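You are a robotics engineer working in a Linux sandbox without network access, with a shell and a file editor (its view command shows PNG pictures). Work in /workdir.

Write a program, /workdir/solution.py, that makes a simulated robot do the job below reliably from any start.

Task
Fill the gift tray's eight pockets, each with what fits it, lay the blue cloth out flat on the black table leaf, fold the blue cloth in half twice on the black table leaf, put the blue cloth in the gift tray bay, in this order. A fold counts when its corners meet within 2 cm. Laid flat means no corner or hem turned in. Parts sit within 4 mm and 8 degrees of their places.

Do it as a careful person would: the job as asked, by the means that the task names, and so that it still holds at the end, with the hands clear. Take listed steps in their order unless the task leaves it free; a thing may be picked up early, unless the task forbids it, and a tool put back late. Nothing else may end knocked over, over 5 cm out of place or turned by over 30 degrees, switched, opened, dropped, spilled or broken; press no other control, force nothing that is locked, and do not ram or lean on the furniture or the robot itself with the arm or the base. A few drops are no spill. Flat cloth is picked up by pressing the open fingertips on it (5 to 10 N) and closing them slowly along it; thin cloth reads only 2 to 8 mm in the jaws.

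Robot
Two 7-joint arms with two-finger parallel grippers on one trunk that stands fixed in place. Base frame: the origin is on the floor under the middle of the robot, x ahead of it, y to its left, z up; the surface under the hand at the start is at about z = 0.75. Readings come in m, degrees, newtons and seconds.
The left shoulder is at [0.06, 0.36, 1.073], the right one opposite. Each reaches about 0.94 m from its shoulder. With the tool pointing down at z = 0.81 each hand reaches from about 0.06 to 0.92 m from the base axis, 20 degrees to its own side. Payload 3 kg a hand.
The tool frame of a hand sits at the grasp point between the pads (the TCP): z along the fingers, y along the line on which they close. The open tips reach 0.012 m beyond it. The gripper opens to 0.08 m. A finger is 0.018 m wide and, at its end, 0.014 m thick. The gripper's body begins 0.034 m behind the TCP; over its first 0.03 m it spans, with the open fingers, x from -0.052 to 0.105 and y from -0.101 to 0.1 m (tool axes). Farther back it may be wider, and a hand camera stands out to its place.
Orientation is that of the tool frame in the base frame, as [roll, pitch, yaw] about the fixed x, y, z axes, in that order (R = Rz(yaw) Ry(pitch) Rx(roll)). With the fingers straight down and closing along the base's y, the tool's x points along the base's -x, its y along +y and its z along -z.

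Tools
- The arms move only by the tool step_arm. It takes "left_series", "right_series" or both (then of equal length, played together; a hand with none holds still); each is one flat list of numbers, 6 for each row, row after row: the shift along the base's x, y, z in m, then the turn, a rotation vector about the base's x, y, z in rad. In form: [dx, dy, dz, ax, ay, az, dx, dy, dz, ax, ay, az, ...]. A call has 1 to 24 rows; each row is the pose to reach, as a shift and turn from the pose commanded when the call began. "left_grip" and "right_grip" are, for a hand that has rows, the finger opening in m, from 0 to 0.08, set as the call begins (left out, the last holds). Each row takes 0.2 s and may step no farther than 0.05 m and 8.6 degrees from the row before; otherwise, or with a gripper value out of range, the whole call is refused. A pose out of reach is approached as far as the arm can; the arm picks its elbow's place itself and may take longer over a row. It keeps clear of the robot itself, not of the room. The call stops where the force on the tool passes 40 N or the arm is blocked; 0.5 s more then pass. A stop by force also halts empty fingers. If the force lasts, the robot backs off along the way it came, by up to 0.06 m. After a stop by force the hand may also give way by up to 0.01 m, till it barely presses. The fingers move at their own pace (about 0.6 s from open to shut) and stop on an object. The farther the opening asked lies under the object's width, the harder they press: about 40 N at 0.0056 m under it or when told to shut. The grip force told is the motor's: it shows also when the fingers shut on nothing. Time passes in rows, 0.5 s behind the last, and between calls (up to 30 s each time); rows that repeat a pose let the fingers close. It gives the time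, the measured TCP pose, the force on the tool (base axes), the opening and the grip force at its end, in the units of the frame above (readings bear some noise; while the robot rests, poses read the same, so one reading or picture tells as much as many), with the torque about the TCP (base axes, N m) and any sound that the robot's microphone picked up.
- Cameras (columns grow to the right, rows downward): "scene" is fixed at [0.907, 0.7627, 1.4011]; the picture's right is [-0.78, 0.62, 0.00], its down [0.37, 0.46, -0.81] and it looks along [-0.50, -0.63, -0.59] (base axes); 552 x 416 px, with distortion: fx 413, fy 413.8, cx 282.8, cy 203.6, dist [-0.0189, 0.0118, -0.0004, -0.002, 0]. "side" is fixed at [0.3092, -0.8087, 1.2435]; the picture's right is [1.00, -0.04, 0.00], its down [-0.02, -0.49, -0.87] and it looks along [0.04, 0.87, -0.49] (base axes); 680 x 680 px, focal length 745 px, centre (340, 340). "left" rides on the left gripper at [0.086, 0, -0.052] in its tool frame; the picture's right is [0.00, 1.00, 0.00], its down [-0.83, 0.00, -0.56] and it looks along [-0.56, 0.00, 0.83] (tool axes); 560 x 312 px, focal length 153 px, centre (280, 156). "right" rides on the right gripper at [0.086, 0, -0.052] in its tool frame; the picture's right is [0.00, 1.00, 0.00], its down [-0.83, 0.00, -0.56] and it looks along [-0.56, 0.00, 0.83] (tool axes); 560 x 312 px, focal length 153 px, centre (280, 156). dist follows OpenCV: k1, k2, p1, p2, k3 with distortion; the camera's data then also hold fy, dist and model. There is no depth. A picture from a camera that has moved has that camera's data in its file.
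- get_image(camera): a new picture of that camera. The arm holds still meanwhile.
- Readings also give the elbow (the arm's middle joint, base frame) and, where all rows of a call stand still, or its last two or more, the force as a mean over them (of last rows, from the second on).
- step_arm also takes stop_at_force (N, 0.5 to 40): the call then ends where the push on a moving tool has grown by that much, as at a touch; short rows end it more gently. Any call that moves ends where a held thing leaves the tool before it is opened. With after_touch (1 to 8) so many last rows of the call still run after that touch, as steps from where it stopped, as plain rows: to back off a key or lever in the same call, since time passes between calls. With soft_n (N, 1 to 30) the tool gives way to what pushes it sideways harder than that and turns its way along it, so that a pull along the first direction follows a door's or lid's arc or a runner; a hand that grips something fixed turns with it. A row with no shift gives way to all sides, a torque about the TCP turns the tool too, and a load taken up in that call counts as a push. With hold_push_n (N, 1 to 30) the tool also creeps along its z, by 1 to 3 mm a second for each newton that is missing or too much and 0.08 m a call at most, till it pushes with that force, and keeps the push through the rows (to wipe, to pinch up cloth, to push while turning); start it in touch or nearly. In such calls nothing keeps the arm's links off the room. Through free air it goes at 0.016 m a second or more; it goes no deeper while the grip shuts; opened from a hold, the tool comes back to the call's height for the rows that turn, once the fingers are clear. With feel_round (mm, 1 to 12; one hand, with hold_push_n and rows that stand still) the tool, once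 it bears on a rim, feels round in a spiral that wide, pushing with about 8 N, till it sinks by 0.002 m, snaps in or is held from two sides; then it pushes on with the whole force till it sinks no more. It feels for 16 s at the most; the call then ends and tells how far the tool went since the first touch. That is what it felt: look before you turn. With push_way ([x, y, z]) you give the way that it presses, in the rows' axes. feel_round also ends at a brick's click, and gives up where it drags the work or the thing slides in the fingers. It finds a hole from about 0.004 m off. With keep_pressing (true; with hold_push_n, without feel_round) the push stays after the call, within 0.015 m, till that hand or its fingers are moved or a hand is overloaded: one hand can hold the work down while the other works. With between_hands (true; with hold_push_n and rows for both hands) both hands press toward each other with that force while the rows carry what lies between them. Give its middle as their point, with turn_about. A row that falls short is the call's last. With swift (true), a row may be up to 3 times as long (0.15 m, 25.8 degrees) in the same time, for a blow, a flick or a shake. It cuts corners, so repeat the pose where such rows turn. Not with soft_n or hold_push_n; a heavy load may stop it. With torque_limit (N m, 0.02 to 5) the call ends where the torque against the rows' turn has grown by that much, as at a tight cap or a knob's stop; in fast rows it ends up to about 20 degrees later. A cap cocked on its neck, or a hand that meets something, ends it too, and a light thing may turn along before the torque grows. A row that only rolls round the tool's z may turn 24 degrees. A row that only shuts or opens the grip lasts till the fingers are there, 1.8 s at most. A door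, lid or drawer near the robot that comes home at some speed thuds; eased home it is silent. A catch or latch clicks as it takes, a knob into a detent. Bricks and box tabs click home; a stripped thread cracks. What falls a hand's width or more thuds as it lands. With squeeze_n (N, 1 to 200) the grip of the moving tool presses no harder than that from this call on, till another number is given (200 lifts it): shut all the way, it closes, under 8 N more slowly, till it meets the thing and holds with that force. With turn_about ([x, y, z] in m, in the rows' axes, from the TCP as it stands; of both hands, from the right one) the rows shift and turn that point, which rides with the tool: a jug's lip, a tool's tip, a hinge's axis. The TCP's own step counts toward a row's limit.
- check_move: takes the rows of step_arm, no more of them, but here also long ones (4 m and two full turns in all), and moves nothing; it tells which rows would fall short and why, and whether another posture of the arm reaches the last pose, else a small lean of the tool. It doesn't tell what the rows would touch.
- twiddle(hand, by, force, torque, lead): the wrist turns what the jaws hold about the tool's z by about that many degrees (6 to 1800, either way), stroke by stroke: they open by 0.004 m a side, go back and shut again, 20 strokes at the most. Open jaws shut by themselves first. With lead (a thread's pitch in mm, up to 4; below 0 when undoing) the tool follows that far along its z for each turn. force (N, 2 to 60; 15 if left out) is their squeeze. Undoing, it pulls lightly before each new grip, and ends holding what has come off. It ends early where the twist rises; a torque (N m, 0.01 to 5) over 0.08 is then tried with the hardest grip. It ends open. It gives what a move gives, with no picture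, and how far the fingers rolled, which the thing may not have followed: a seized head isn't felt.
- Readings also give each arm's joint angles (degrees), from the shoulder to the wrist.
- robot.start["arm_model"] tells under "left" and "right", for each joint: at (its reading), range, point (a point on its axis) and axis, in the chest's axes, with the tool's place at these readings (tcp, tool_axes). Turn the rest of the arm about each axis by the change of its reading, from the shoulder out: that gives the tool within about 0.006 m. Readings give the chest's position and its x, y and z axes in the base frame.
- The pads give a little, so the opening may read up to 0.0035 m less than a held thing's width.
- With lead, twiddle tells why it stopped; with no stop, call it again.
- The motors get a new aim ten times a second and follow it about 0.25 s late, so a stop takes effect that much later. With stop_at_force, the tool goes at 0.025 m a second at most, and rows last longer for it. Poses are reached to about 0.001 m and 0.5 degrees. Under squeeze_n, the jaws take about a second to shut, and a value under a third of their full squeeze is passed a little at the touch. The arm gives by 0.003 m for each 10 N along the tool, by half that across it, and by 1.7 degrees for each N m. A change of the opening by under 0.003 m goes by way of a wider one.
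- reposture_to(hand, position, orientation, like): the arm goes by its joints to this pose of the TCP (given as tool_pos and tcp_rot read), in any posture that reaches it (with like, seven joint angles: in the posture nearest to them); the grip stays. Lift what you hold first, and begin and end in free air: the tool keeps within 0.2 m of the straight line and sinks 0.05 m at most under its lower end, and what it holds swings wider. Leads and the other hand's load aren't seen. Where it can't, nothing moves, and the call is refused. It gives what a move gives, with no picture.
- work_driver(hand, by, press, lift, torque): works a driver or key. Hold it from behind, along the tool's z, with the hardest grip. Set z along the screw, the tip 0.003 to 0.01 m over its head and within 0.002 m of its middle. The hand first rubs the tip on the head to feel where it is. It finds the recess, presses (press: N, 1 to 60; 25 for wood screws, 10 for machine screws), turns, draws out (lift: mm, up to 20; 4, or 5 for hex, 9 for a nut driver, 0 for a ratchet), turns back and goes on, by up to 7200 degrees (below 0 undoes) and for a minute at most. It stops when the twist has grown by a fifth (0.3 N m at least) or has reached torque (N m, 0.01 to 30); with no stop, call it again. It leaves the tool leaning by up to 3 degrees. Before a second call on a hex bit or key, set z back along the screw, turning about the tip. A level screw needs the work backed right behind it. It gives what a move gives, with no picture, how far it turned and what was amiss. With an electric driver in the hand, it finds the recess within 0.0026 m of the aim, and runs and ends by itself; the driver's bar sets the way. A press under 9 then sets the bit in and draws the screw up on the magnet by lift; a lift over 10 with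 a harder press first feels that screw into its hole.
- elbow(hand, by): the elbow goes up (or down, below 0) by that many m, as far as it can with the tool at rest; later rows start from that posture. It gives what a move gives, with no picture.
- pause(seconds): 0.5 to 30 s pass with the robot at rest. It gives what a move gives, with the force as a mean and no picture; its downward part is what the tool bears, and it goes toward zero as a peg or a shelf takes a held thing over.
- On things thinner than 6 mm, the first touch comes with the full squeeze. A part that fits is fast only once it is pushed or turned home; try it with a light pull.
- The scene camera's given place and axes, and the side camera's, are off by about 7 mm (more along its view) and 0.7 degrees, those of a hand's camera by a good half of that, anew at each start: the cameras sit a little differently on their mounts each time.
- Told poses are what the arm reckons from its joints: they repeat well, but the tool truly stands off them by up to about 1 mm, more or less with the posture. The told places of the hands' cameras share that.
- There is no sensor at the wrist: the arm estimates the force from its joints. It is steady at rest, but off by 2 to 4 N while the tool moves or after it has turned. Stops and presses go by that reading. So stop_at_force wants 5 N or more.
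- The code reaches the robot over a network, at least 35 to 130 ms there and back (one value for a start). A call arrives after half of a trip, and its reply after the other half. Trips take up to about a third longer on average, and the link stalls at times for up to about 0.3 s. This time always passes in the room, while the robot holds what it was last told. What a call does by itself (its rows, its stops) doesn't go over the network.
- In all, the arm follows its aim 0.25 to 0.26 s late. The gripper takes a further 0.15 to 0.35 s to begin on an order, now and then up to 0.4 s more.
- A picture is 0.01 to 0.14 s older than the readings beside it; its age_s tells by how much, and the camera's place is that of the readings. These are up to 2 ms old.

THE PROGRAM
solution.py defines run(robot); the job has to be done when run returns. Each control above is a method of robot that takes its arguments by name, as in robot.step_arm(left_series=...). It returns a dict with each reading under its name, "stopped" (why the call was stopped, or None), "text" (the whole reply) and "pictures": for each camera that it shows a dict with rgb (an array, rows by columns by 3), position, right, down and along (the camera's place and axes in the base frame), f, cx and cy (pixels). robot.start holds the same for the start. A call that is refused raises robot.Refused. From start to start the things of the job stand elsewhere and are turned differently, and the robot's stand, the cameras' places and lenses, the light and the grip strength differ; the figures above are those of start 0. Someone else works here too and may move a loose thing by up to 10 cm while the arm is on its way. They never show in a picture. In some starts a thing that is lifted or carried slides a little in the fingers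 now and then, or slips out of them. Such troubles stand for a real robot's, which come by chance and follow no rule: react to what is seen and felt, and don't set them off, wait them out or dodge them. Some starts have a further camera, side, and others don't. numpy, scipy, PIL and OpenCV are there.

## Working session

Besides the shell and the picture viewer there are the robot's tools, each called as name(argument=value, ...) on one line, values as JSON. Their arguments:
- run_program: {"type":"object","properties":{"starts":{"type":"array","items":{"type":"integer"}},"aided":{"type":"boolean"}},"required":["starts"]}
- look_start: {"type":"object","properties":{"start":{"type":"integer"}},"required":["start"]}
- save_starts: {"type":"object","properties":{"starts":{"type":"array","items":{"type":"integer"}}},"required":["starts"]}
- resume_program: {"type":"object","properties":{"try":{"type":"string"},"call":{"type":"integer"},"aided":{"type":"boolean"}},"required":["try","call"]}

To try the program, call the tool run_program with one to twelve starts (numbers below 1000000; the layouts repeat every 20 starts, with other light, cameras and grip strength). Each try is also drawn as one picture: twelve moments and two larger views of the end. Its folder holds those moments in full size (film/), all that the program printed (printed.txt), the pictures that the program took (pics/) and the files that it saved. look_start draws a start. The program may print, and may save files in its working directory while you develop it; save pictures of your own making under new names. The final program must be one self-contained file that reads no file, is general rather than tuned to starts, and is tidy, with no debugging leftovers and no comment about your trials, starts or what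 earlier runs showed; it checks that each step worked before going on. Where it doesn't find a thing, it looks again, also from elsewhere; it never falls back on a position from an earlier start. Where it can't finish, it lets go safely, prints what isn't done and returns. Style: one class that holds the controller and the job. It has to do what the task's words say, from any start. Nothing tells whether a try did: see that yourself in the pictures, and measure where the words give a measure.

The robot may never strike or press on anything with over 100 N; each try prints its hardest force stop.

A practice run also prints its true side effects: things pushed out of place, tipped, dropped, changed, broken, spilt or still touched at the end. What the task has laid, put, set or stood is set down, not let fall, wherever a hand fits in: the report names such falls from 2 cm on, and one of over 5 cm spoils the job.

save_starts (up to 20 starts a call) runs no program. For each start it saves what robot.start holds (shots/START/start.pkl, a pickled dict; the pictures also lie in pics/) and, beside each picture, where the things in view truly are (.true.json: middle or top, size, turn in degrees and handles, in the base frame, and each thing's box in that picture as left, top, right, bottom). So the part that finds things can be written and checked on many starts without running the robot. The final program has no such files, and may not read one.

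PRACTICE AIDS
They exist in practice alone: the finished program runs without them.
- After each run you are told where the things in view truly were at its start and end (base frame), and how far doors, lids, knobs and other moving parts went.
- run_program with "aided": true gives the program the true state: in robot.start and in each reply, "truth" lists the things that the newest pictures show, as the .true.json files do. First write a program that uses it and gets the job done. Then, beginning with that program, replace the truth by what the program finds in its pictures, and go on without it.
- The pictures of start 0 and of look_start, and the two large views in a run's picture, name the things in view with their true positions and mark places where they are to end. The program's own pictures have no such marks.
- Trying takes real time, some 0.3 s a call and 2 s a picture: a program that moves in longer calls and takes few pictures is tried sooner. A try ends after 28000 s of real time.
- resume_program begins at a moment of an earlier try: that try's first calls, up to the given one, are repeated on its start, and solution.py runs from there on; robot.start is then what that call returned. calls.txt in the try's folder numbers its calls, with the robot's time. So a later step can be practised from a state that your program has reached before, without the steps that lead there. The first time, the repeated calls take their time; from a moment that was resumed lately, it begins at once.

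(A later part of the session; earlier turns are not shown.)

```bash
cd /workdir && cat src/f_parts.py src/z_run.py; cat devlog.py off.py ed.py build.py sh.py
```

```text
    # ------------------------------------------------------------------ the parts

    def seat(self, name, turn=0.0):
        """The pose of the part's body in its pocket, turned by that much against the tray."""
        part = PARTS[name]
        spot = part.pocket - self.heading(turn) * (part.nose or (0,))[0] / 2
        return np.r_[self.to_base(self.tray, np.r_[spot, TRAY_FLOOR]), self.tray[3] + turn, 0]

    def holding_pose(self, hand, name, pose, grip):
        """Where the hand is when it holds the part, lying at that pose, by its top."""
        z = pose[2] + PARTS[name].body[2] - GRIP_DEPTH + TIP * np.cos(np.radians(grip.lean))
        return self.hand_pose(hand, np.r_[pose[:2], z], pose[3] + grip.turn, grip.lean)

    def grip_strain(self, hand, name, pose, grip):
        held = self.holding_pose(hand, name, pose, grip)
        return max(self.strain(hand, held), self.strain(hand, held + HOVER))

    def clutter(self, name, pose, view):
        """The spots round a part where the fingers would meet the cloth or another part."""
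        spots = self.grid(pose[:2], (0.14, 0.14), 0.002)
        colours = [CLOTH_COLOUR] + [part.colour for other, part in PARTS.items() if other != name]
        chart = self.chart(view, np.max([self.likeness(view, colour) for colour in colours], 0), spots, TABLE + 0.015)
        return spots[(chart > 0.6) & (self.outside(spots, pose, PARTS[name].body, pose[3]) > 0.002)]

    def grips(self, hand, name, pose, clutter):
        """The ways in which that hand can pick the part up, each with a cost."""
        part = PARTS[name]
        for turn, lean in product(range(0, 360, 180 if part.nose else 90 if part.turns else 15), LEANS):
            grip = Record(hand=hand, turn=turn, lean=lean, width=part.body[1 - turn // 90 % 2])
            strain = self.grip_strain(hand, name, pose, grip)
            if strain < 1:
                yaw = pose[3] + turn
                crowd = np.clip(0.004 - self.outside(clutter, pose, (0.018, grip.width + 0.042), yaw), 0, 0.008).sum()
                palm = self.to_base(np.r_[pose[:3], yaw, 0], self.box((-0.06, 0.03), (-0.1, 0.1), (0,)))
                beyond = max(0, palm[:, 0].max() - self.leaf[0] - LEAF[0] / 2 - 0.03)
                grip.cost = 3 * strain + abs(lean) / 10 + 20 * crowd + 60 * beyond + abs(self.wrap(yaw, 20) - 20) / 400
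                yield grip

    def plan_grip(self, name, pose, clutter):
        """The best grip that takes the part straight to its pocket, or else any that can move it."""
        part, plans = PARTS[name], []
        grips = {hand: list(self.grips(hand, name, pose, clutter)) for hand in HANDS}
        for grip, jaws, half in product(grips["right"], part.jaws, (0, 180)):
            turn = (jaws + half - grip.turn) % 360
            if not part.turns or turn % (360 // part.turns) == 0:
                strain = self.grip_strain("right", name, self.seat(name, turn), grip)
                if strain < 1:
                    cost = grip.cost + 3 * strain + 0.3 * (jaws != part.jaws[0]) + bool(part.nose and turn)
                    cost += abs(self.wrap(self.tray[3] + jaws + half, 20) - 20) / 400
                    plans.append(Record(**{**vars(grip), "cost": cost, "seat": turn}))
        plans = plans or [Record(**vars(grip), seat=None) for hand in HANDS for grip in grips[hand]]
        return min(plans, key=lambda plan: plan.cost, default=None)

    def inspect(self, name, hand, yaw):
        """Looks down on where the part was seen. Returns its pose and the view, or None."""
        self.make_room(hand)
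        for _ in range(3):
            self.travel({hand: self.lookout(hand, self.seen[name], 0.18, yaw)}, grip=0.08, rest=1)
            view = self.look(hand)
            pose, score = self.spot_part(name, view, self.seen[name][:2], (0.3, 0.3))
            if score < 0.5:
                break
            moved = np.linalg.norm(pose[:2] - self.seen[name][:2])
            self.seen[name] = pose
            if moved < 0.03:
                pose = self.point_nose(name, self.fit_part(name, [view], pose)[0], [view])
                return pose, view
        del self.seen[name]
        return None

    def pick(self, name):
        """Picks the part up. Returns the grip, or None if the hand is still empty."""
        grip, view = self.plan_grip(name, self.seen[name], np.zeros((0, 2))), None
        for _ in range(2):
            if grip and (view is None or view.hand != grip.hand):
                found = self.inspect(name, grip.hand, np.clip(self.wrap(self.seen[name][3] + grip.turn), -45, 90))
                if not found:
                    return None
                pose, view = found
                if grip.hand == "left" and not self.mount["left"].any():
                    self.calibrate_left(name, pose)
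                    pose = self.fit_part(name, [view], pose, reaches=(7, 4, 2))[0]
                grip = self.plan_grip(name, pose, self.clutter(name, pose, view))
        if not grip or view.hand != grip.hand:
            del self.seen[name]
            return None
        hand = grip.hand
        if not self.travel({hand: self.holding_pose(hand, name, pose, grip) + HOVER}, grip=grip.width + 0.014, rest=1):
            return None
        views = [view, self.look(hand)]
        pose, share = self.fit_part(name, views, pose)
        if share < 0.55:
            return None
        return grip if self.close_on(name, pose, grip) else None

    def close_on(self, name, pose, grip):
        """Goes down on the part, shuts the fingers and lifts. Notes how it lies in the hand."""
        hand, held = grip.hand, self.holding_pose(grip.hand, name, pose, grip)
        held[3] = self.wrap(held[3], self.pose[hand][3])
        self.go(hand, held + HOVER / 3)
        if self.go(hand, held, step=0.005, stop_at_force=8):
            self.go(hand, grip=0, squeeze_n=200)
            grip.pose, grip.tool = pose, self.pose[hand].copy()
            grip.tool[:3] = self.measured(hand)[0]
            if abs(self.gap(hand) + 0.0015 - grip.width) < 0.003 and self.go(hand, held + HOVER / 4, step=0.01):
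                if self.holds(name, grip):
                    return True
                self.go(hand, held, step=0.005, stop_at_force=8)
            self.go(hand, grip=grip.width + 0.014)
        self.go(hand, self.at_height(self.pose[hand], TRAVEL))
        return False

    def carried(self, grip):
        """The pose of the held part if it has not slid."""
        now = np.r_[self.measured(grip.hand)[0], self.pose[grip.hand][3:]]
        return np.r_[self.to_base(now, self.to_own(grip.tool, grip.pose[:3]) * [1, 0, 1]), now[3] - grip.turn, 0]

    def holds(self, name, grip, view=None):
        """Whether the part is still in the fingers the way it was gripped."""
        if abs(self.gap(grip.hand) + 0.0015 - grip.width) > 0.003:
            return False
        view, expected = view or self.look(grip.hand), self.carried(grip)
        pose, share = self.fit_part(name, [view], expected, (0.004, 0.004, 0, 0, 0), reaches=(7, 4, 2.5))
        grip.shift = (pose - expected)[:2] @ self.heading(self.pose[grip.hand][3])
        return share > 0.4 and abs(grip.shift) < 0.003

    def free_spot(self, hand):
        """A bare spot on the leaf that both hands reach."""
        self.travel({hand: np.r_[self.in_reach(hand, np.array([self.leaf[0], 0.12])), TABLE + 0.22, 0, self.pose[hand][4]]})
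        view, spots = self.look(hand), self.grid((self.leaf[0], 0.1), (0.4, 0.8), 0.004)
        room = 0.004 * ndimage.distance_transform_edt(self.chart(view, self.bare(view), spots, TABLE) > 0.5)
        far = np.max([np.linalg.norm(spots - self.shoulder(h)[:2], axis=2) for h in HANDS], 0)
        score = np.minimum(room, 0.075) - 0.05 * far - np.maximum(far - 0.73, 0)
        return spots.reshape(-1, 2)[score.argmax()]

    def set_down(self, name, grip):
        """Sets the held part on a bare spot, turned so that the right hand can pack it from there."""
        hand, spot = grip.hand, self.free_spot(grip.hand)
        poses = [np.r_[spot, TABLE, self.tray[3] + turn, 0] for turn in (0, 180, 90, 270)]
        pose = min(poses, key=lambda at: round(self.grip_strain(hand, name, at, grip), 1))
        held = self.holding_pose(hand, name, pose, grip)
        self.travel({hand: held + HOVER / 2})
        self.go(hand, held - HOVER / 40, step=0.004, stop_at_force=6)
        self.go(hand, grip=grip.width + 0.014)
        self.go(hand, self.at_height(self.pose[hand], TRAVEL))
        self.seen[name] = pose

    def insert(self, name, grip):
        """Carries the held part to its pocket and sets it in. False if it is still in the hand."""
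        hand = grip.hand
        for _ in range(3):
            held = self.holding_pose(hand, name, self.seat(name, grip.seat), grip)
            if not self.travel({hand: held + HOVER}, rest=1):
                return False
            view = self.look(hand)
            if not self.holds(name, grip, view):
                return False
            pose, share = self.fit_tray([view], self.tray, self.solids(name, self.carried(grip)), reaches=(4, 2))
            if share > 0.65:
                self.tray = pose
                break
            self.find_tray()
        else:
            return False
        goal = self.holding_pose(hand, name, self.seat(name, grip.seat), grip)
        goal[3] = self.wrap(goal[3], held[3])
        goal[:2] -= self.carried(grip)[:2] - self.measured(hand)[0][:2]
        depth = FOAM_TOP - TRAY_FLOOR
        self.settle(hand, self.at_height(goal, goal[2] + depth + 0.003))
        lowest = max(goal[2], TABLE + TIP + 0.0015 + (FOAM_TOP if PARTS[name].nose else TRAY_RIM))
        self.go(hand, self.at_height(self.pose[hand], lowest), step=0.003, stop_at_force=6)
        if self.measured(hand)[0][2] > goal[2] + depth - 0.003:
            self.go(hand, rest=2, hold_push_n=8, feel_round=4, push_way=[0, 0, -1])
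            if self.measured(hand)[0][2] > goal[2] + depth - 0.003:
                return False
        self.go(hand, grip=grip.width + 0.006)
        self.go(hand, held + HOVER, rest=1)
        return True

    def seated(self, name, view):
        """Whether the view shows the part at the bottom of its pocket."""
        for turn in (0, 180) if PARTS[name].nose else (0,):
            seat = self.seat(name, turn)
            pose, share = self.fit_part(name, [view], seat, reaches=(4, 2))
            if share > 0.6 and np.linalg.norm(pose[:2] - seat[:2]) < 0.003 and abs(pose[3] - seat[3]) < 6:
                return True
        return False

    def pack(self, name):
        """One try at bringing the part nearer to its pocket or into it."""
        grip = self.pick(name)
        if not grip:
            return
        del self.seen[name]
        if grip.seat is not None and self.insert(name, grip):
            if self.seated(name, self.look("right")):
                self.packed.add(name)
        elif self.gap(grip.hand) > 0.008:
            self.set_down(name, grip)

    def fill_pockets(self):
        surveys = 0
        for name in PARTS:
            for _ in range(8):
                if name not in self.seen:
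                    self.survey(surveys)
                    surveys += 1
                if name in self.seen:
                    self.pack(name)
                if name in self.packed:
                    break

    def run(self):
        self.find_leaf_and_tray()
        self.calibrate_right()
        self.fill_pockets()


def run(robot):
    GiftTrayPacker(robot).run()
import pickle, time, numpy as np, functools, traceback
import core
from core import *
np.set_printoptions(precision=4,suppress=True,linewidth=200)
LOG=None
def log(*a):
    global LOG
    LOG=LOG or open('log.txt','w'); print(*a,file=LOG,flush=True)
def short(x):
    if isinstance(x,Record): return f'v{x.n}' if hasattr(x,'rgb') else '{'+', '.join(f'{k}={short(v)}' for k,v in vars(x).items())+'}'
    if isinstance(x,np.ndarray): return str(np.round(x,4).tolist()) if x.size<13 else f'arr{x.shape}'
    if isinstance(x,(list,tuple)): return '('+', '.join(map(short,x[:8]))+')'
    if isinstance(x,dict): return '{'+', '.join(f'{k}:{short(v)}' for k,v in x.items())+'}'
    if isinstance(x,(float,np.floating)): return f'{x:.4g}'
    return str(x)
class Spy:
    def __init__(s,r): s.r=r; s.n=0; s.calls=0; s.last={}; s.T={t['name']:t for t in r.start.get('truth',[])}; s.g=None; s.Refused=r.Refused; s.start=r.start
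    def __getattr__(s,k):
        f=getattr(s.r,k)
        def call(**a):
            r=f(**a); s.calls+=1
            if k=='get_image':
                s.T.update({t['name']:t for t in r.get('truth',[])})
                pickle.dump({**r,'last':s.last,'state':s.g and {k:v for k,v in vars(s.g).items() if k in('mount','leaf','tray','packed','pose','spot')}},open(f'p{s.n:03d}.pkl','wb')); s.n+=1
            elif 'left_tool_pos' in r:
                s.last={k:v for k,v in r.items() if k not in('truth','text','pictures')}
                hs=[h for h in HANDS if h+'_series' in a or a.get('hand')==h]
                log('      .',s.calls,r['clock'],*[f"{h[0]} {r[h+'_tool_pos']} F{r[h+'_force']} g{r[h+'_finger_gap']}" for h in hs],{k:v for k,v in a.items() if 'series' not in k} or '',('STOP '+str(r['stopped'])) if r['stopped'] else '',{k:v for k,v in r.items() if not k.startswith(('left','right','chest')) and k not in('text','truth','pictures','clock','stopped')} or '')
            return r
        return call
QUIET='wrap heading bearing axes tool_turn to_base to_own at_height box shoulder hand_pose strain measured gap move send go travel settle in_reach lookout park make_room look camera project shade likeness bare grid chart outside contrast body nose solids along part_outline tray_outline find_edges fit near_bottle seat holding_pose grip_strain clutter grips carried run unit'.split()
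def make(robot,quiet=()):
    spy=Spy(robot); g=GiftTrayPacker(spy); spy.g=g; g.depth=0
    look=g.look
    def lk(h): v=look(h); v.n=spy.n-1; return v
    g.look=lk
    def wrapf(k,f):
        def w(*a,**kw):
            g.depth+=1
            try: r=f(*a,**kw)
            finally: g.depth-=1
            if not(k=='spot_part' and r[1]<0.3): log(' '*g.depth+k,short(a),'->',short(r),f'@{spy.calls}')
            return r
        return w
    for k in dir(GiftTrayPacker):
        if k[0]!='_' and k not in QUIET and k not in quiet: setattr(g,k,wrapf(k,getattr(g,k)))
    return g
import build
from tools_a import *
from core import *
np.set_printoptions(precision=4,suppress=True,linewidth=200)
class Fake:
    def pause(s,**k): return s.last
    def get_image(s,camera): return {'pictures':{camera:s.pic}}
def make(run):
    f=Fake(); f.last=load(run,0)[3]; return GiftTrayPacker(f)
def view(g,run,i):
    n,p,T,l=load(run,i); g.robot.pic=p; g.reading=l; v=g.look(n); v.T=T; v.raw=p['rgb']; return v
def tpose(t):
    n=t['name']; p=np.r_[t['centre'][:2],t['foot_top_z'][0],t['yaw'],0]
    if n in PARTS and PARTS[n].nose: p[:2]-=GiftTrayPacker.heading(p[3])*PARTS[n].nose[0]/2
    return p
def err(n,p,t):
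    d=p-tpose(t); k=1 if n not in PARTS or PARTS[n].nose else PARTS[n].turns
    return np.r_[d[:3]*1000,GiftTrayPacker.wrap(d[3],0,360/k) if k else 0].round(1)
def restore(run,i):
    run=glob.glob(f'runs/{run}*')[0][5:]; g=make(run); st=pickle.load(open(f'runs/{run}/p{i:03d}.pkl','rb'))['state']; vars(g).update(st); return g,view(g,run,i)
def crop(v,u,w=140,h=140,k=3): return cv2.resize(cv2.getRectSubPix(v.raw,(w,h),tuple(map(float,u))),None,fx=k,fy=k,interpolation=cv2.INTER_CUBIC)
import glob
def rep(a,b,n=1):
    hits=[f for f in glob.glob('/workdir/src/*.py') if a in open(f).read()]
    assert len(hits)==1,(a,hits); s=open(hits[0]).read(); assert s.count(a)==n,(a,s.count(a)); open(hits[0],'w').write(s.replace(a,b))
def method(name,text):
    import re
    for f in glob.glob('/workdir/src/*.py'):
        s=open(f).read(); m=re.search(r'^(    @staticmethod\n)?    def '+name+r'\(.*?(?=^    (?:def |@|# -)|^def |\Z)',s,re.S|re.M)
        if m:
            open(f,'w').write(s[:m.start()]+(text.strip('\n')+'\n\n' if text else '')+s[m.end():]); return
    raise KeyError(name)
import glob,sys
src=''.join(open(f).read() for f in sorted(glob.glob('/workdir/src/*.py')))
open('/workdir/core.py','w').write(src)
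import sys
from off import *
ims=[]
for a in sys.argv[1:]:
    run,ids=a.split(':')
    for i in eval(f'np.r_[{ids.replace("-",":")}]'):
        g,v=restore(run,i); im=v.raw.copy(); cv2.putText(im,f'{run}:{i}',(3,305),0,0.5,(255,255,0),1); ims.append(im)
grid(ims,min(3,len(ims)))
```

```bash
cd /workdir && ls runs/022_start32 | head -5; grep -v '^      \.' runs/022_start32/log.txt | grep -E 'seated|insert|pack |close_on|set_down' | cut -c1-220; cat runs/022_start32/printed.txt | tail -20
```

```text
calls.txt
film
film.png
log.txt
p000.pkl
   close_on (mini driver, [0.4389, 0.2447, 0.75, 350.6248, 0.0], {hand=right, turn=0, lean=0, width=0.016, cost=0.122, seat=0, pose=[0.4389, 0.2447, 0.75, 350.6248, 0.0], tool=[0.439, 0.2444, 0.7707, -9.3752, 0.0], shift
  insert (mini driver, {hand=right, turn=0, lean=0, width=0.016, cost=0.122, seat=0, pose=[0.4389, 0.2447, 0.75, 350.6248, 0.0], tool=[0.439, 0.2444, 0.7707, -9.3752, 0.0], shift=0.002615}) -> True @37
  seated (mini driver, v15) -> True @38
 pack (mini driver) -> None @38
   close_on (lens brush, [0.5528, 0.1129, 0.75, 50.8619, 0.0], {hand=right, turn=0, lean=0, width=0.02, cost=0.1189, seat=0, pose=[0.5528, 0.1129, 0.75, 50.8619, 0.0], tool=[0.5526, 0.1126, 0.7726, 50.8619, 0.0], shift=0
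  insert (lens brush, {hand=right, turn=0, lean=0, width=0.02, cost=0.1189, seat=0, pose=[0.5528, 0.1129, 0.75, 50.8619, 0.0], tool=[0.5526, 0.1126, 0.7726, 50.8619, 0.0], shift=0.002416}) -> True @57
  seated (lens brush, v20) -> True @58
 pack (lens brush) -> None @58
   close_on (hook box, [0.6627, 0.2538, 0.75, 111.2468, 0.0], {hand=left, turn=270, lean=0, width=0.04, cost=1.208, seat=None, pose=[0.6627, 0.2538, 0.75, 111.2468, 0.0], tool=[0.6626, 0.2543, 0.7716, 21.2468, 0.0], shif
  set_down (hook box, {hand=left, turn=270, lean=0, width=0.04, cost=1.208, seat=None, pose=[0.6627, 0.2538, 0.75, 111.2468, 0.0], tool=[0.6626, 0.2543, 0.7716, 21.2468, 0.0], shift=0.0005614}) -> None @79
 pack (hook box) -> None @79
   close_on (hook box, [0.4479, 0.1106, 0.75, 3.7132, 0.0], {hand=right, turn=0, lean=0, width=0.028, cost=0.08174, seat=0, pose=[0.4479, 0.1106, 0.75, 3.7132, 0.0], tool=[0.4482, 0.1105, 0.7723, 3.7132, 0.0], shift=0.00
  insert (hook box, {hand=right, turn=0, lean=0, width=0.028, cost=0.08174, seat=0, pose=[0.4479, 0.1106, 0.75, 3.7132, 0.0], tool=[0.4482, 0.1105, 0.7723, 3.7132, 0.0], shift=0.001074}) -> True @98
  seated (hook box, v31) -> True @99
 pack (hook box) -> None @99
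   close_on (wax cube, [0.4023, 0.4179, 0.75, 31.0473, 0.0], {hand=left, turn=0, lean=0, width=0.024, cost=0.02477, seat=None, pose=[0.4023, 0.4179, 0.75, 31.0473, 0.0], tool=[0.402, 0.4185, 0.7762, 31.0473, 0.0], shift=
  set_down (wax cube, {hand=left, turn=0, lean=0, width=0.024, cost=0.02477, seat=None, pose=[0.4023, 0.4179, 0.75, 31.0473, 0.0], tool=[0.402, 0.4185, 0.7762, 31.0473, 0.0], shift=0.00154}) -> None @115
 pack (wax cube) -> None @115
   close_on (wax cube, [0.4478, 0.1152, 0.75, 3.7466, 0.0], {hand=right, turn=0, lean=0, width=0.024, cost=0.08105, seat=0, pose=[0.4478, 0.1152, 0.75, 3.7466, 0.0], tool=[0.4469, 0.1154, 0.7765, 3.7466, 0.0], shift=0.00
  insert (wax cube, {hand=right, turn=0, lean=0, width=0.024, cost=0.08105, seat=0, pose=[0.4478, 0.1152, 0.75, 3.7466, 0.0], tool=[0.4469, 0.1154, 0.7765, 3.7466, 0.0], shift=0.002259}) -> True @134
  seated (wax cube, v40) -> True @135
 pack (wax cube) -> None @135
 pack (screw vial) -> None @137
 pack (screw vial) -> None @146
   close_on (screw vial, [0.6747, 0.1789, 0.75, 0.0, 0.0], {hand=right, turn=15, lean=-16, width=0.022, cost=5.766, seat=345, pose=[0.6747, 0.1789, 0.75, 0.0, 0.0], tool=[0.6746, 0.1787, 0.7791, 15.0, -16.0], shift=0.002
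  insert (screw vial, {hand=right, turn=15, lean=-16, width=0.022, cost=5.766, seat=345, pose=[0.6747, 0.1789, 0.75, 0.0, 0.0], tool=[0.6746, 0.1787, 0.7791, 15.0, -16.0], shift=0.002379}) -> True @171
  seated (screw vial, v55) -> True @172
 pack (screw vial) -> None @172
   close_on (pad pot, [0.5896, 0.2139, 0.75, 0.0, 0.0], {hand=right, turn=15, lean=-16, width=0.031, cost=1.654, seat=345, pose=[0.5896, 0.2139, 0.75, 0.0, 0.0], tool=[0.5894, 0.2132, 0.7736, 15.0, -16.0], shift=0.002565
  insert (pad pot, {hand=right, turn=15, lean=-16, width=0.031, cost=1.654, seat=345, pose=[0.5896, 0.2139, 0.75, 0.0, 0.0], tool=[0.5894, 0.2132, 0.7736, 15.0, -16.0], shift=0.001193}) -> True @190
  seated (pad pot, v60) -> False @191
 pack (pad pot) -> None @191
 pack (pad pot) -> None @202
 pack (pad pot) -> None @206
 pack (pad pot) -> None @210
 pack (pad pot) -> None @214
 pack (pad pot) -> None @218
 pack (pad pot) -> None @222
 pack (pad pot) -> None @226
   close_on (gel pot, [0.5254, 0.2081, 0.75, 0.0, 0.0], {hand=right, turn=15, lean=0, width=0.04, cost=0.1949, seat=75, pose=[0.5254, 0.2081, 0.75, 0.0, 0.0], tool=[0.5256, 0.208, 0.7755, 15.0, 0.0], shift=0.001408}) -> 
  insert (gel pot, {hand=right, turn=15, lean=0, width=0.04, cost=0.1949, seat=75, pose=[0.5254, 0.2081, 0.75, 0.0, 0.0], tool=[0.5256, 0.208, 0.7755, 15.0, 0.0], shift=0.0008766}) -> True @244
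  seated (gel pot, v83) -> True @245
 pack (gel pot) -> None @245
   close_on (cleaner bottle, [0.5685, 0.4098, 0.75, 292.1355, 0.0], {hand=left, turn=0, lean=0, width=0.026, cost=0.2199, seat=None, pose=[0.5685, 0.4098, 0.75, 292.1355, 0.0], tool=[0.5684, 0.4099, 0.7796, -67.8645, 0.0
  set_down (cleaner bottle, {hand=left, turn=0, lean=0, width=0.026, cost=0.2199, seat=None, pose=[0.5685, 0.4098, 0.75, 292.1355, 0.0], tool=[0.5684, 0.4099, 0.7796, -67.8645, 0.0], shift=0.0009203}) -> None @261
 pack (cleaner bottle) -> None @261
   close_on (cleaner bottle, [0.4479, 0.1144, 0.75, 3.1517, 0.0], {hand=right, turn=0, lean=0, width=0.026, cost=0.08501, seat=0, pose=[0.4479, 0.1144, 0.75, 3.1517, 0.0], tool=[0.4479, 0.1146, 0.7797, 3.1517, 0.0], shif
  insert (cleaner bottle, {hand=right, turn=0, lean=0, width=0.026, cost=0.08501, seat=0, pose=[0.4479, 0.1144, 0.75, 3.1517, 0.0], tool=[0.4479, 0.1146, 0.7797, 3.1517, 0.0], shift=0.001835}) -> True @278
  seated (cleaner bottle, v92) -> True @279
 pack (cleaner bottle) -> None @279
7 367
```

```bash
cd /workdir && cat tools_a.py dev0.py show.py; cat tmp/o1.py; ls runs
```

```text
import pickle, json, glob, numpy as np, cv2
def truth(s):
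    T={}
    for f in glob.glob(f'shots/{s}/pics/*.true.json'):
        for t in json.load(open(f))['things']: T[t['name']]=t
    return T
def start(s): return pickle.load(open(f'shots/{s}/start.pkl','rb'))
def project(p,P):
    P=np.asarray(P,float); d=P-np.array(p['position'])
    x=d@np.array(p['right']); y=d@np.array(p['down']); z=d@np.array(p['along'])
    x=x/z;y=y/z
    if 'dist' in p and p['dist'] is not None:
        k1,k2,p1,p2,k3=p['dist']; r=x*x+y*y; k=1+k1*r+k2*r*r+k3*r**3
        x,y=x*k+2*p1*x*y+p2*(r+2*x*x), y*k+p1*(r+2*y*y)+2*p2*x*y
    return np.stack([p['f']*x+p['cx'],p.get('fy',p['f'])*y+p['cy']],-1)
def rect(p,c,yaw,w,h,z,res=0.001):
    u,v=np.meshgrid(np.arange(-w/2,w/2,res),np.arange(h/2,-h/2,-res))
    a=np.radians(yaw); X=c[0]+u*np.cos(a)-v*np.sin(a); Y=c[1]+u*np.sin(a)+v*np.cos(a)
    q=project(p,np.stack([X,Y,X*0+z],-1)).astype(np.float32)-0.5
    return cv2.remap(p['rgb'],q[...,0],q[...,1],cv2.INTER_CUBIC)
def load(run,i):
    r=pickle.load(open(glob.glob(f'runs/{run}/p{i:03d}.pkl')[0],'rb')); (n,p),=r['pictures'].items()
    return n,p,{t['name']:t for t in r.get('truth',[])},r.get('last')
def grid(ims,n,name='tmp/a.png'):
    ims=list(ims)
    while len(ims)%n: ims.append(ims[0]*0)
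    cv2.imwrite(name,np.vstack([np.hstack(ims[i:i+n]) for i in range(0,len(ims),n)])[...,::-1])
S21=[21,22,23,24,25,26,28,29,33,34,38,39]
import numpy as np, time, pickle, os
from scipy.spatial.transform import Rotation as Rot
np.set_printoptions(precision=4,suppress=True,linewidth=200)
def down(yaw, pitch=0, roll=0):
    return Rot.from_euler('z',yaw,degrees=True)*Rot.from_euler('y',pitch,degrees=True)*Rot.from_euler('x',roll,degrees=True)*Rot.from_euler('xyz',[180,0,180],degrees=True)
class C:
    def __init__(s,robot):
        s.r=robot; s.last=robot.start
        if 'left_tool_pos' not in s.last: s.last=robot.pause(seconds=0.5)
        s.cmd={h:s.meas(h) for h in('left','right')}
        s.n=0; s.v=True
    def meas(s,h): return (np.array(s.last[h+'_tool_pos']),Rot.from_euler('xyz',s.last[h+'_tcp_rot'],degrees=True))
    def path(s,paths,grip=None,step=0.045,hold=0,**k):
        hs=list(paths); poses={h:[] for h in hs}; cur={h:s.cmd[h] for h in hs}
        for i in range(len(paths[hs[0]])):
            seg={}
            for h in hs:
                p,R=paths[h][i]; p=cur[h][0] if p is None else np.array(p,float); R=cur[h][1] if R is None else R
                seg[h]=(cur[h][0],cur[h][1],p-cur[h][0],(R*cur[h][1].inv()).as_rotvec()); cur[h]=(p,R)
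            n=int(max(max(1,np.ceil(np.linalg.norm(g[2])/step),np.ceil(np.linalg.norm(g[3])/0.14)) for g in seg.values()))
            for h,g in seg.items(): poses[h]+=[(g[0]+g[2]*j/n,Rot.from_rotvec(g[3]*j/n)*g[1]) for j in range(1,n+1)]
        for h in hs: poses[h]+=[poses[h][-1]]*hold
        for i in range(0,len(poses[hs[0]]),24):
            a={}
            for h in hs:
                ch=poses[h][i:i+24]; p0,R0=s.cmd[h]
                a[h+'_series']=[float(x) for p,R in ch for x in [*(p-p0),*(R*R0.inv()).as_rotvec()]]
                if grip is not None: a[h+'_grip']=grip
                s.cmd[h]=ch[-1]
            t=time.time(); s.last=s.r.step_arm(**a,**k)
            for h in hs:
                m=s.meas(h)
                if s.v: print(h[0],s.last['clock'],f'({time.time()-t:.1f})',s.cmd[h][0],m[0],'F',s.last[h+'_force'],'gap',s.last[h+'_finger_gap'],s.last[h+'_finger_force'],s.last['stopped'],s.extra())
                if s.last['stopped'] or 'hold_push_n' in k or (np.linalg.norm(m[0]-s.cmd[h][0])>0.0015 and np.linalg.norm(s.last[h+'_force'])<4): s.cmd[h]=(m[0],s.cmd[h][1] if not s.last['stopped'] else m[1])
            if s.last['stopped']: break
        return s.last
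    def extra(s):
        return {k:v for k,v in s.last.items() if not k.startswith(('left_','right_','chest','left joints','right joints')) and k not in('text','truth','pictures','clock','stopped')} or ''
    def move(s,h,p=None,R=None,**k): return s.path({h:[(p,R)]},**k)
    def by(s,h,d,**k): return s.move(h,s.cmd[h][0]+d,**k)
    def pic(s,c):
        r=s.r.get_image(camera=c); r['last']={k:v for k,v in s.last.items() if k not in('truth','text')}
        pickle.dump(r,open(f'p{s.n:03d}.pkl','wb')); s.n+=1
        if 'truth' in r: s.T={t['name']:t for t in r['truth']}
        return r
    def cloth(s,cam='side'):
        s.pic(cam); t=s.T['blue cloth']; q=np.array(t['own_corners'])
        print('CLOTH',s.n-1,t['own_corners'],t['top_z'],t['lies_open'],np.linalg.norm(q-np.roll(q,1,0),axis=1)); return q
def wrap(a,c=0,p=360): return (a-c+p/2)%p-p/2+c
def unit(v): return v/np.linalg.norm(v)
def ang(v): return np.degrees(np.arctan2(v[1],v[0]))
def pinch(c,G,op=0.025,f=7,z0=0.83):
    c.path({h:[([g[0],g[1],z0],R),([g[0],g[1],0.772],R)] for h,(g,R) in G.items()},grip=op)
    still={h:[(None,None)] for h in G}
    c.path(still,hold=4,hold_push_n=f)
    c.path(still,hold=4,hold_push_n=f,grip=0)
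def pinch(c,G,op=0.025,f=7,z0=0.83,sq=None):
    c.path({h:[([g[0],g[1],z0],R),([g[0],g[1],0.772],R)] for h,(g,R) in G.items()},grip=op)
    still={h:[(None,None)] for h in G}
    c.path(still,hold=4,hold_push_n=f)
    if sq: c.path(still,hold=4,hold_push_n=f,grip=0,squeeze_n=sq)
    c.path(still,hold=1,hold_push_n=f,grip=0,squeeze_n=200)
    print('PINCH',op,f,sq,[(c.last[h+'_finger_gap'],c.last[h+'_tool_pos'][2]) for h in G],c.last['clock'])
def pinch(c,G,op=0.03,f=7,z0=0.83,shut=0.001):
    c.path({h:[([g[0],g[1],z0],R),([g[0],g[1],0.769],R)] for h,(g,R) in G.items()},grip=op)
    still={h:[(None,None)] for h in G}
    c.path(still,hold=3,hold_push_n=f)
    c.path(still,hold=1,hold_push_n=f,grip=shut)
    print('PINCH',op,f,shut,[(c.last[h+'_finger_gap'],c.last[h+'_finger_force'],c.last[h+'_tool_pos'][2]) for h in G],c.last['clock'])
def gaps(c): print('GAPS',[(c.last[h+'_finger_gap'],c.last[h+'_finger_force'],c.last[h+'_force']) for h in('right','left')],c.last['stopped'])
Z=np.array([0,0,1.])
def edge_grip(a,b,m,along=0.013,inset=0.017):
    # a: right corner, b: left corner, m: middle of the cloth
    e=unit((b-a)*[1,1,0]); n=np.array([-e[1],e[0],0]); n*=np.sign(n@(m-a))
    return {'right':(a+e*along+n*inset,down(ang(e))),'left':(b-e*along+n*inset,down(ang(-e)))},e,n
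def ready(c,G,z=0.88):
    c.path({h:[([g[0],g[1]+(0.06 if h=='left' else -0.06),z],R)] for h,(g,R) in G.items()})
def overview(c,m):
    c.path({'left':[(c.cmd['left'][0]*[1,1,0]+[0,0.1,0.9],None),([0.5,0.3,0.92],down(-45))],'right':[(c.cmd['right'][0]*[1,1,0]+[0,0,0.9],None),([m[0],m[1]+0.1,0.88],down(90,34))][:1]*2})
    c.move('right',[m[0]+0.1,m[1],0.88],down(0,34),grip=0.08); return c.cloth('right')
def pinch(c,G,op=0.03,f=7,z0=0.83,shut=0,sq=5):
    c.path({h:[([g[0],g[1],z0],R),([g[0],g[1],max(0.769,g[2]+0.018)],R)] for h,(g,R) in G.items()},grip=op)
    still={h:[(None,None)] for h in G}
    c.path(still,hold=3,hold_push_n=f); t=c.last['clock']
    c.path(still,hold=1,hold_push_n=f,grip=shut,squeeze_n=sq)
    print('PINCH',op,f,shut,sq,[(c.last[h+'_finger_gap'],c.last[h+'_finger_force'],c.last[h+'_tool_pos'][2]) for h in G],round(c.last['clock']-t,1))
import sys,pickle,glob,cv2,numpy as np
from tools_a import project
run=sorted(glob.glob('runs/*'))[-1] if sys.argv[1]=='l' else glob.glob(f'runs/{sys.argv[1]}*')[0]
fs=sorted(glob.glob(run+'/p[0-9]*.pkl'))
if len(sys.argv)>2: fs=eval('fs['+sys.argv[2]+']')
ims=[]
for f in fs:
    r=pickle.load(open(f,'rb')); (n,p),=r['pictures'].items(); im=p['rgb'][...,::-1]
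    T={t['name']:t for t in r.get('truth',[])}
    if n in('side','scene') and 'blue cloth' in T:
        c=np.array(T['blue cloth']['centre']); u=project(p,c); w=int(p['f']*0.46/np.linalg.norm(c-p['position']))
        im=cv2.getRectSubPix(im,(w,int(w*0.75)),(float(u[0]),float(u[1])-w*0.05))
    elif n in('left','right'): im=im[:,72:488]
    im=cv2.resize(im,(376,282),interpolation=cv2.INTER_CUBIC); cv2.putText(im,f[-7:-4],(3,15),0,0.5,(0,255,255),1); ims.append(im)
while len(ims)%4: ims.append(ims[0]*0)
cv2.imwrite('tmp/a.png',np.vstack([np.hstack(ims[i:i+4]) for i in range(0,len(ims),4)]))
import sys; sys.path.insert(0,'.')
from off import *
import time
for s in S21:
    run=f'021_start{s}'; g=make(run); V=[view(g,run,i) for i in range(17)]; T={}
    for v in V[:4]: T.update(v.T)
    t=time.time(); g.leaf=g.spot_leaf(V[:2]); tr=g.spot_tray(V[1])
    tr2,sh=g.fit_tray(V[4:8]+[V[3]],tr,reaches=(12,9,6,4,3,2),mount_play=[.5]*3+[.005]*3)
    print(s,((g.leaf-T['black table leaf']['top'][:2])*1000).round(),err('',tr,T['gift tray']),err('',tr2,T['gift tray']),round(sh,2),g.mount['right'],round(time.time()-t,1))
    o=[]
    for n in PARTS:
        p,sc=max((g.spot_part(n,v,(g.leaf[0]+.04,v.place[1]),(.46,.48)) for v in V[2:4]),key=lambda c:c[1]); e=np.linalg.norm(err(n,p,T[n])[:2]); o.append(f'{n[:4]} {sc:.2f} {e:.0f}')
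    print('   ',' | '.join(o)); o={}
    for l in open(f'runs/{run}/printed.txt'):
        if l[0].isdigit():
            v=V[int(l.split()[0])]; n=' '.join(l.split()[1:3]); p,sc=g.spot_part(n,v,T[n]['centre'][:2],(.26,.26)); p,sh=g.fit_part(n,[v],p); p=g.point_nose(n,p,[v]); p,sh=g.fit_part(n,[v],p)
            e=err(n,p,v.T[n]); o[n]=f'{v.hand[0]} {sc:.2f} {sh:.2f} {np.linalg.norm(e[:2]):.1f} {e[3]:.0f}'
    print('   ',' | '.join(o[n] for n in PARTS))
002_start0
003_start12
004_start12
005_start12
006_start12
007_start12
008_start12
009_start12
010_start12
011_start12
012_start12
013_start12
014_start12
015_start12
016_start12
017_start12
018_start12
019_start12
020_start12
021_start21
021_start22
021_start23
021_start24
021_start25
021_start26
021_start28
021_start29
021_start33
021_start34
021_start38
021_start39
022_start32
```

```bash
cd /workdir && grep -n -A8 -B28 'seated (pad pot' runs/022_start32/log.txt | cut -c1-230; python3 sh.py 022:58,59,60,54,55,92
```

```text
319-    spot_part (pad pot, v56, [0.588, 0.2145], (0.3, 0.3)) -> ([0.59, 0.2145, 0.75, 0.0, 0.0], 0.944) @174
320-    fit_part (pad pot, (v56), [0.59, 0.2145, 0.75, 0.0, 0.0]) -> ([0.5894, 0.2144, 0.75, 0.0, 0.0], 0.989) @174
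321-    point_nose (pad pot, [0.5894, 0.2144, 0.75, 0.0, 0.0], (v56)) -> [0.5894, 0.2144, 0.75, 0.0, 0.0] @174
322-   inspect (pad pot, right, 15) -> ([0.5894, 0.2144, 0.75, 0.0, 0.0], v56) @174
323-   plan_grip (pad pot, [0.5894, 0.2144, 0.75, 0.0, 0.0], arr(231, 2)) -> {hand=right, turn=15, lean=-16, width=0.031, cost=1.654, seat=345} @174
324-      . 175 286.8 r [0.5894, 0.214, 0.8126] F[1.6, 0.3, 0.7] g0.0446 {'right_grip': 0.045}  
325-   fit_part (pad pot, (v56, v57), [0.5894, 0.2144, 0.75, 0.0, 0.0]) -> ([0.5896, 0.2139, 0.75, 0.0, 0.0], 0.9451) @176
326-      . 177 287.9 r [0.5894, 0.2136, 0.7867] F[1.6, -0.6, 0.6] g0.0446   
327-      . 178 289.1 r [0.5894, 0.2133, 0.7736] F[0.9, -0.5, -0.3] g0.0446 {'stop_at_force': 8}  
328-      . 179 290.8 r [0.5894, 0.2132, 0.7736] F[0.1, -0.6, -0.6] g0.0292 {'squeeze_n': 200, 'right_grip': 0.0}  
329-      . 180 291.7 r [0.5895, 0.2137, 0.7835] F[-1.2, 0.3, -1.9] g0.0292   
330-     fit_part (pad pot, (v58), [0.5899, 0.2138, 0.7599, 0.0, 0.0], (0.004, 0.004, 0, 0, 0)) -> ([0.5928, 0.2129, 0.7599, 0.0, 0.0], 0.7895) @181
331-    holds (pad pot, {hand=right, turn=15, lean=-16, width=0.031, cost=1.654, seat=345, pose=[0.5896, 0.2139, 0.75, 0.0, 0.0], tool=[0.5894, 0.2132, 0.7736, 15.0, -16.0], shift=0.002565}) -> True @181
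332-   close_on (pad pot, [0.5896, 0.2139, 0.75, 0.0, 0.0], {hand=right, turn=15, lean=-16, width=0.031, cost=1.654, seat=345, pose=[0.5896, 0.2139, 0.75, 0.0, 0.0], tool=[0.5894, 0.2132, 0.7736, 15.0, -16.0], shift=0.002565}) -> 
333-  pick (pad pot) -> {hand=right, turn=15, lean=-16, width=0.031, cost=1.654, seat=345, pose=[0.5896, 0.2139, 0.75, 0.0, 0.0], tool=[0.5894, 0.2132, 0.7736, 15.0, -16.0], shift=0.002565} @181
334-      . 182 296.4 r [0.5304, -0.4784, 0.8162] F[-0.3, 0.2, -0.4] g0.0292   
335-    fit_part (pad pot, (v59), [0.5308, -0.4784, 0.7926, -11.7619, 0.0], (0.004, 0.004, 0, 0, 0)) -> ([0.532, -0.4791, 0.7926, -11.7619, 0.0], 0.6364) @183
336-   holds (pad pot, {hand=right, turn=15, lean=-16, width=0.031, cost=1.654, seat=345, pose=[0.5896, 0.2139, 0.75, 0.0, 0.0], tool=[0.5894, 0.2132, 0.7736, 15.0, -16.0], shift=0.001193}, v59) -> True @183
337-   fit_tray ((v59), [0.5001, -0.3638, 0.75, 3.2381, 0.0], (arr(60, 3))) -> ([0.5, -0.364, 0.75, 2.9638, 0.0], 1) @183
338-      . 184 297.6 r [0.53, -0.4783, 0.7893] F[-0.5, -0.4, -0.8] g0.0292   
339-      . 185 298.4 r [0.5292, -0.4776, 0.7892] F[0.2, 0.4, -1.1] g0.0292   
340-      . 186 299.1 r [0.5298, -0.4771, 0.7901] F[-1.1, 0.1, -0.2] g0.0292   
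341-      . 187 299.9 r [0.5292, -0.4778, 0.7892] F[-0.5, 1.1, -0.1] g0.0292   
342-      . 188 301.3 r [0.5299, -0.4784, 0.7799] F[0.5, -1.4, 0.4] g0.0292 {'stop_at_force': 6}  
343-      . 189 302.5 r [0.5292, -0.4779, 0.7797] F[0.6, -0.4, 2.0] g0.0372 {'right_grip': 0.037}  
344-      . 190 303.5 r [0.5308, -0.4777, 0.8159] F[-0.1, 1.3, -1.2] g0.0371   
345-  insert (pad pot, {hand=right, turn=15, lean=-16, width=0.031, cost=1.654, seat=345, pose=[0.5896, 0.2139, 0.75, 0.0, 0.0], tool=[0.5894, 0.2132, 0.7736, 15.0, -16.0], shift=0.001193}) -> True @190
346-   fit_part (pad pot, (v60), [0.53, -0.4776, 0.753, 2.9638, 0.0]) -> ([0.5311, -0.4802, 0.753, 2.9638, 0.0], 0.5934) @191
347:  seated (pad pot, v60) -> False @191
348- pack (pad pot) -> None @191
349-      . 192 307.0 l [0.5787, 0.1561, 1.0116] F[2.5, 2.0, -1.2] g0.08 r [0.5785, -0.3646, 1.0118] F[-0.8, -0.9, 0.4] g0.08 {'left_grip': 0.08, 'right_grip': 0.08}  
350-  spot_part (screw vial, v61, (0.556, 0.1567), (0.46, 0.48)) -> ([0.588, 0.3587, 0.75, 0.0, 0.0], 0.722) @194
351-  spot_part (gel pot, v61, (0.556, 0.1567), (0.46, 0.48)) -> ([0.524, 0.2107, 0.75, 0.0, 0.0], 0.9702) @194
352-  spot_part (cleaner bottle, v61, (0.556, 0.1567), (0.46, 0.48)) -> ([0.76, 0.0407, 0.75, 165.0, 0.0], 0.5102) @194
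353-  spot_part (mini driver, v62, (0.556, -0.3655), (0.46, 0.48)) -> ([0.446, -0.4055, 0.75, 0.0, 0.0], 0.8815) @194
354-  spot_part (lens brush, v62, (0.556, -0.3655), (0.46, 0.48)) -> ([0.544, -0.3995, 0.75, 0.0, 0.0], 0.9227) @194
355-  spot_part (wax cube, v62, (0.556, -0.3655), (0.46, 0.48)) -> ([0.488, -0.4835, 0.75, 0.0, 0.0], 0.9993) @194
```

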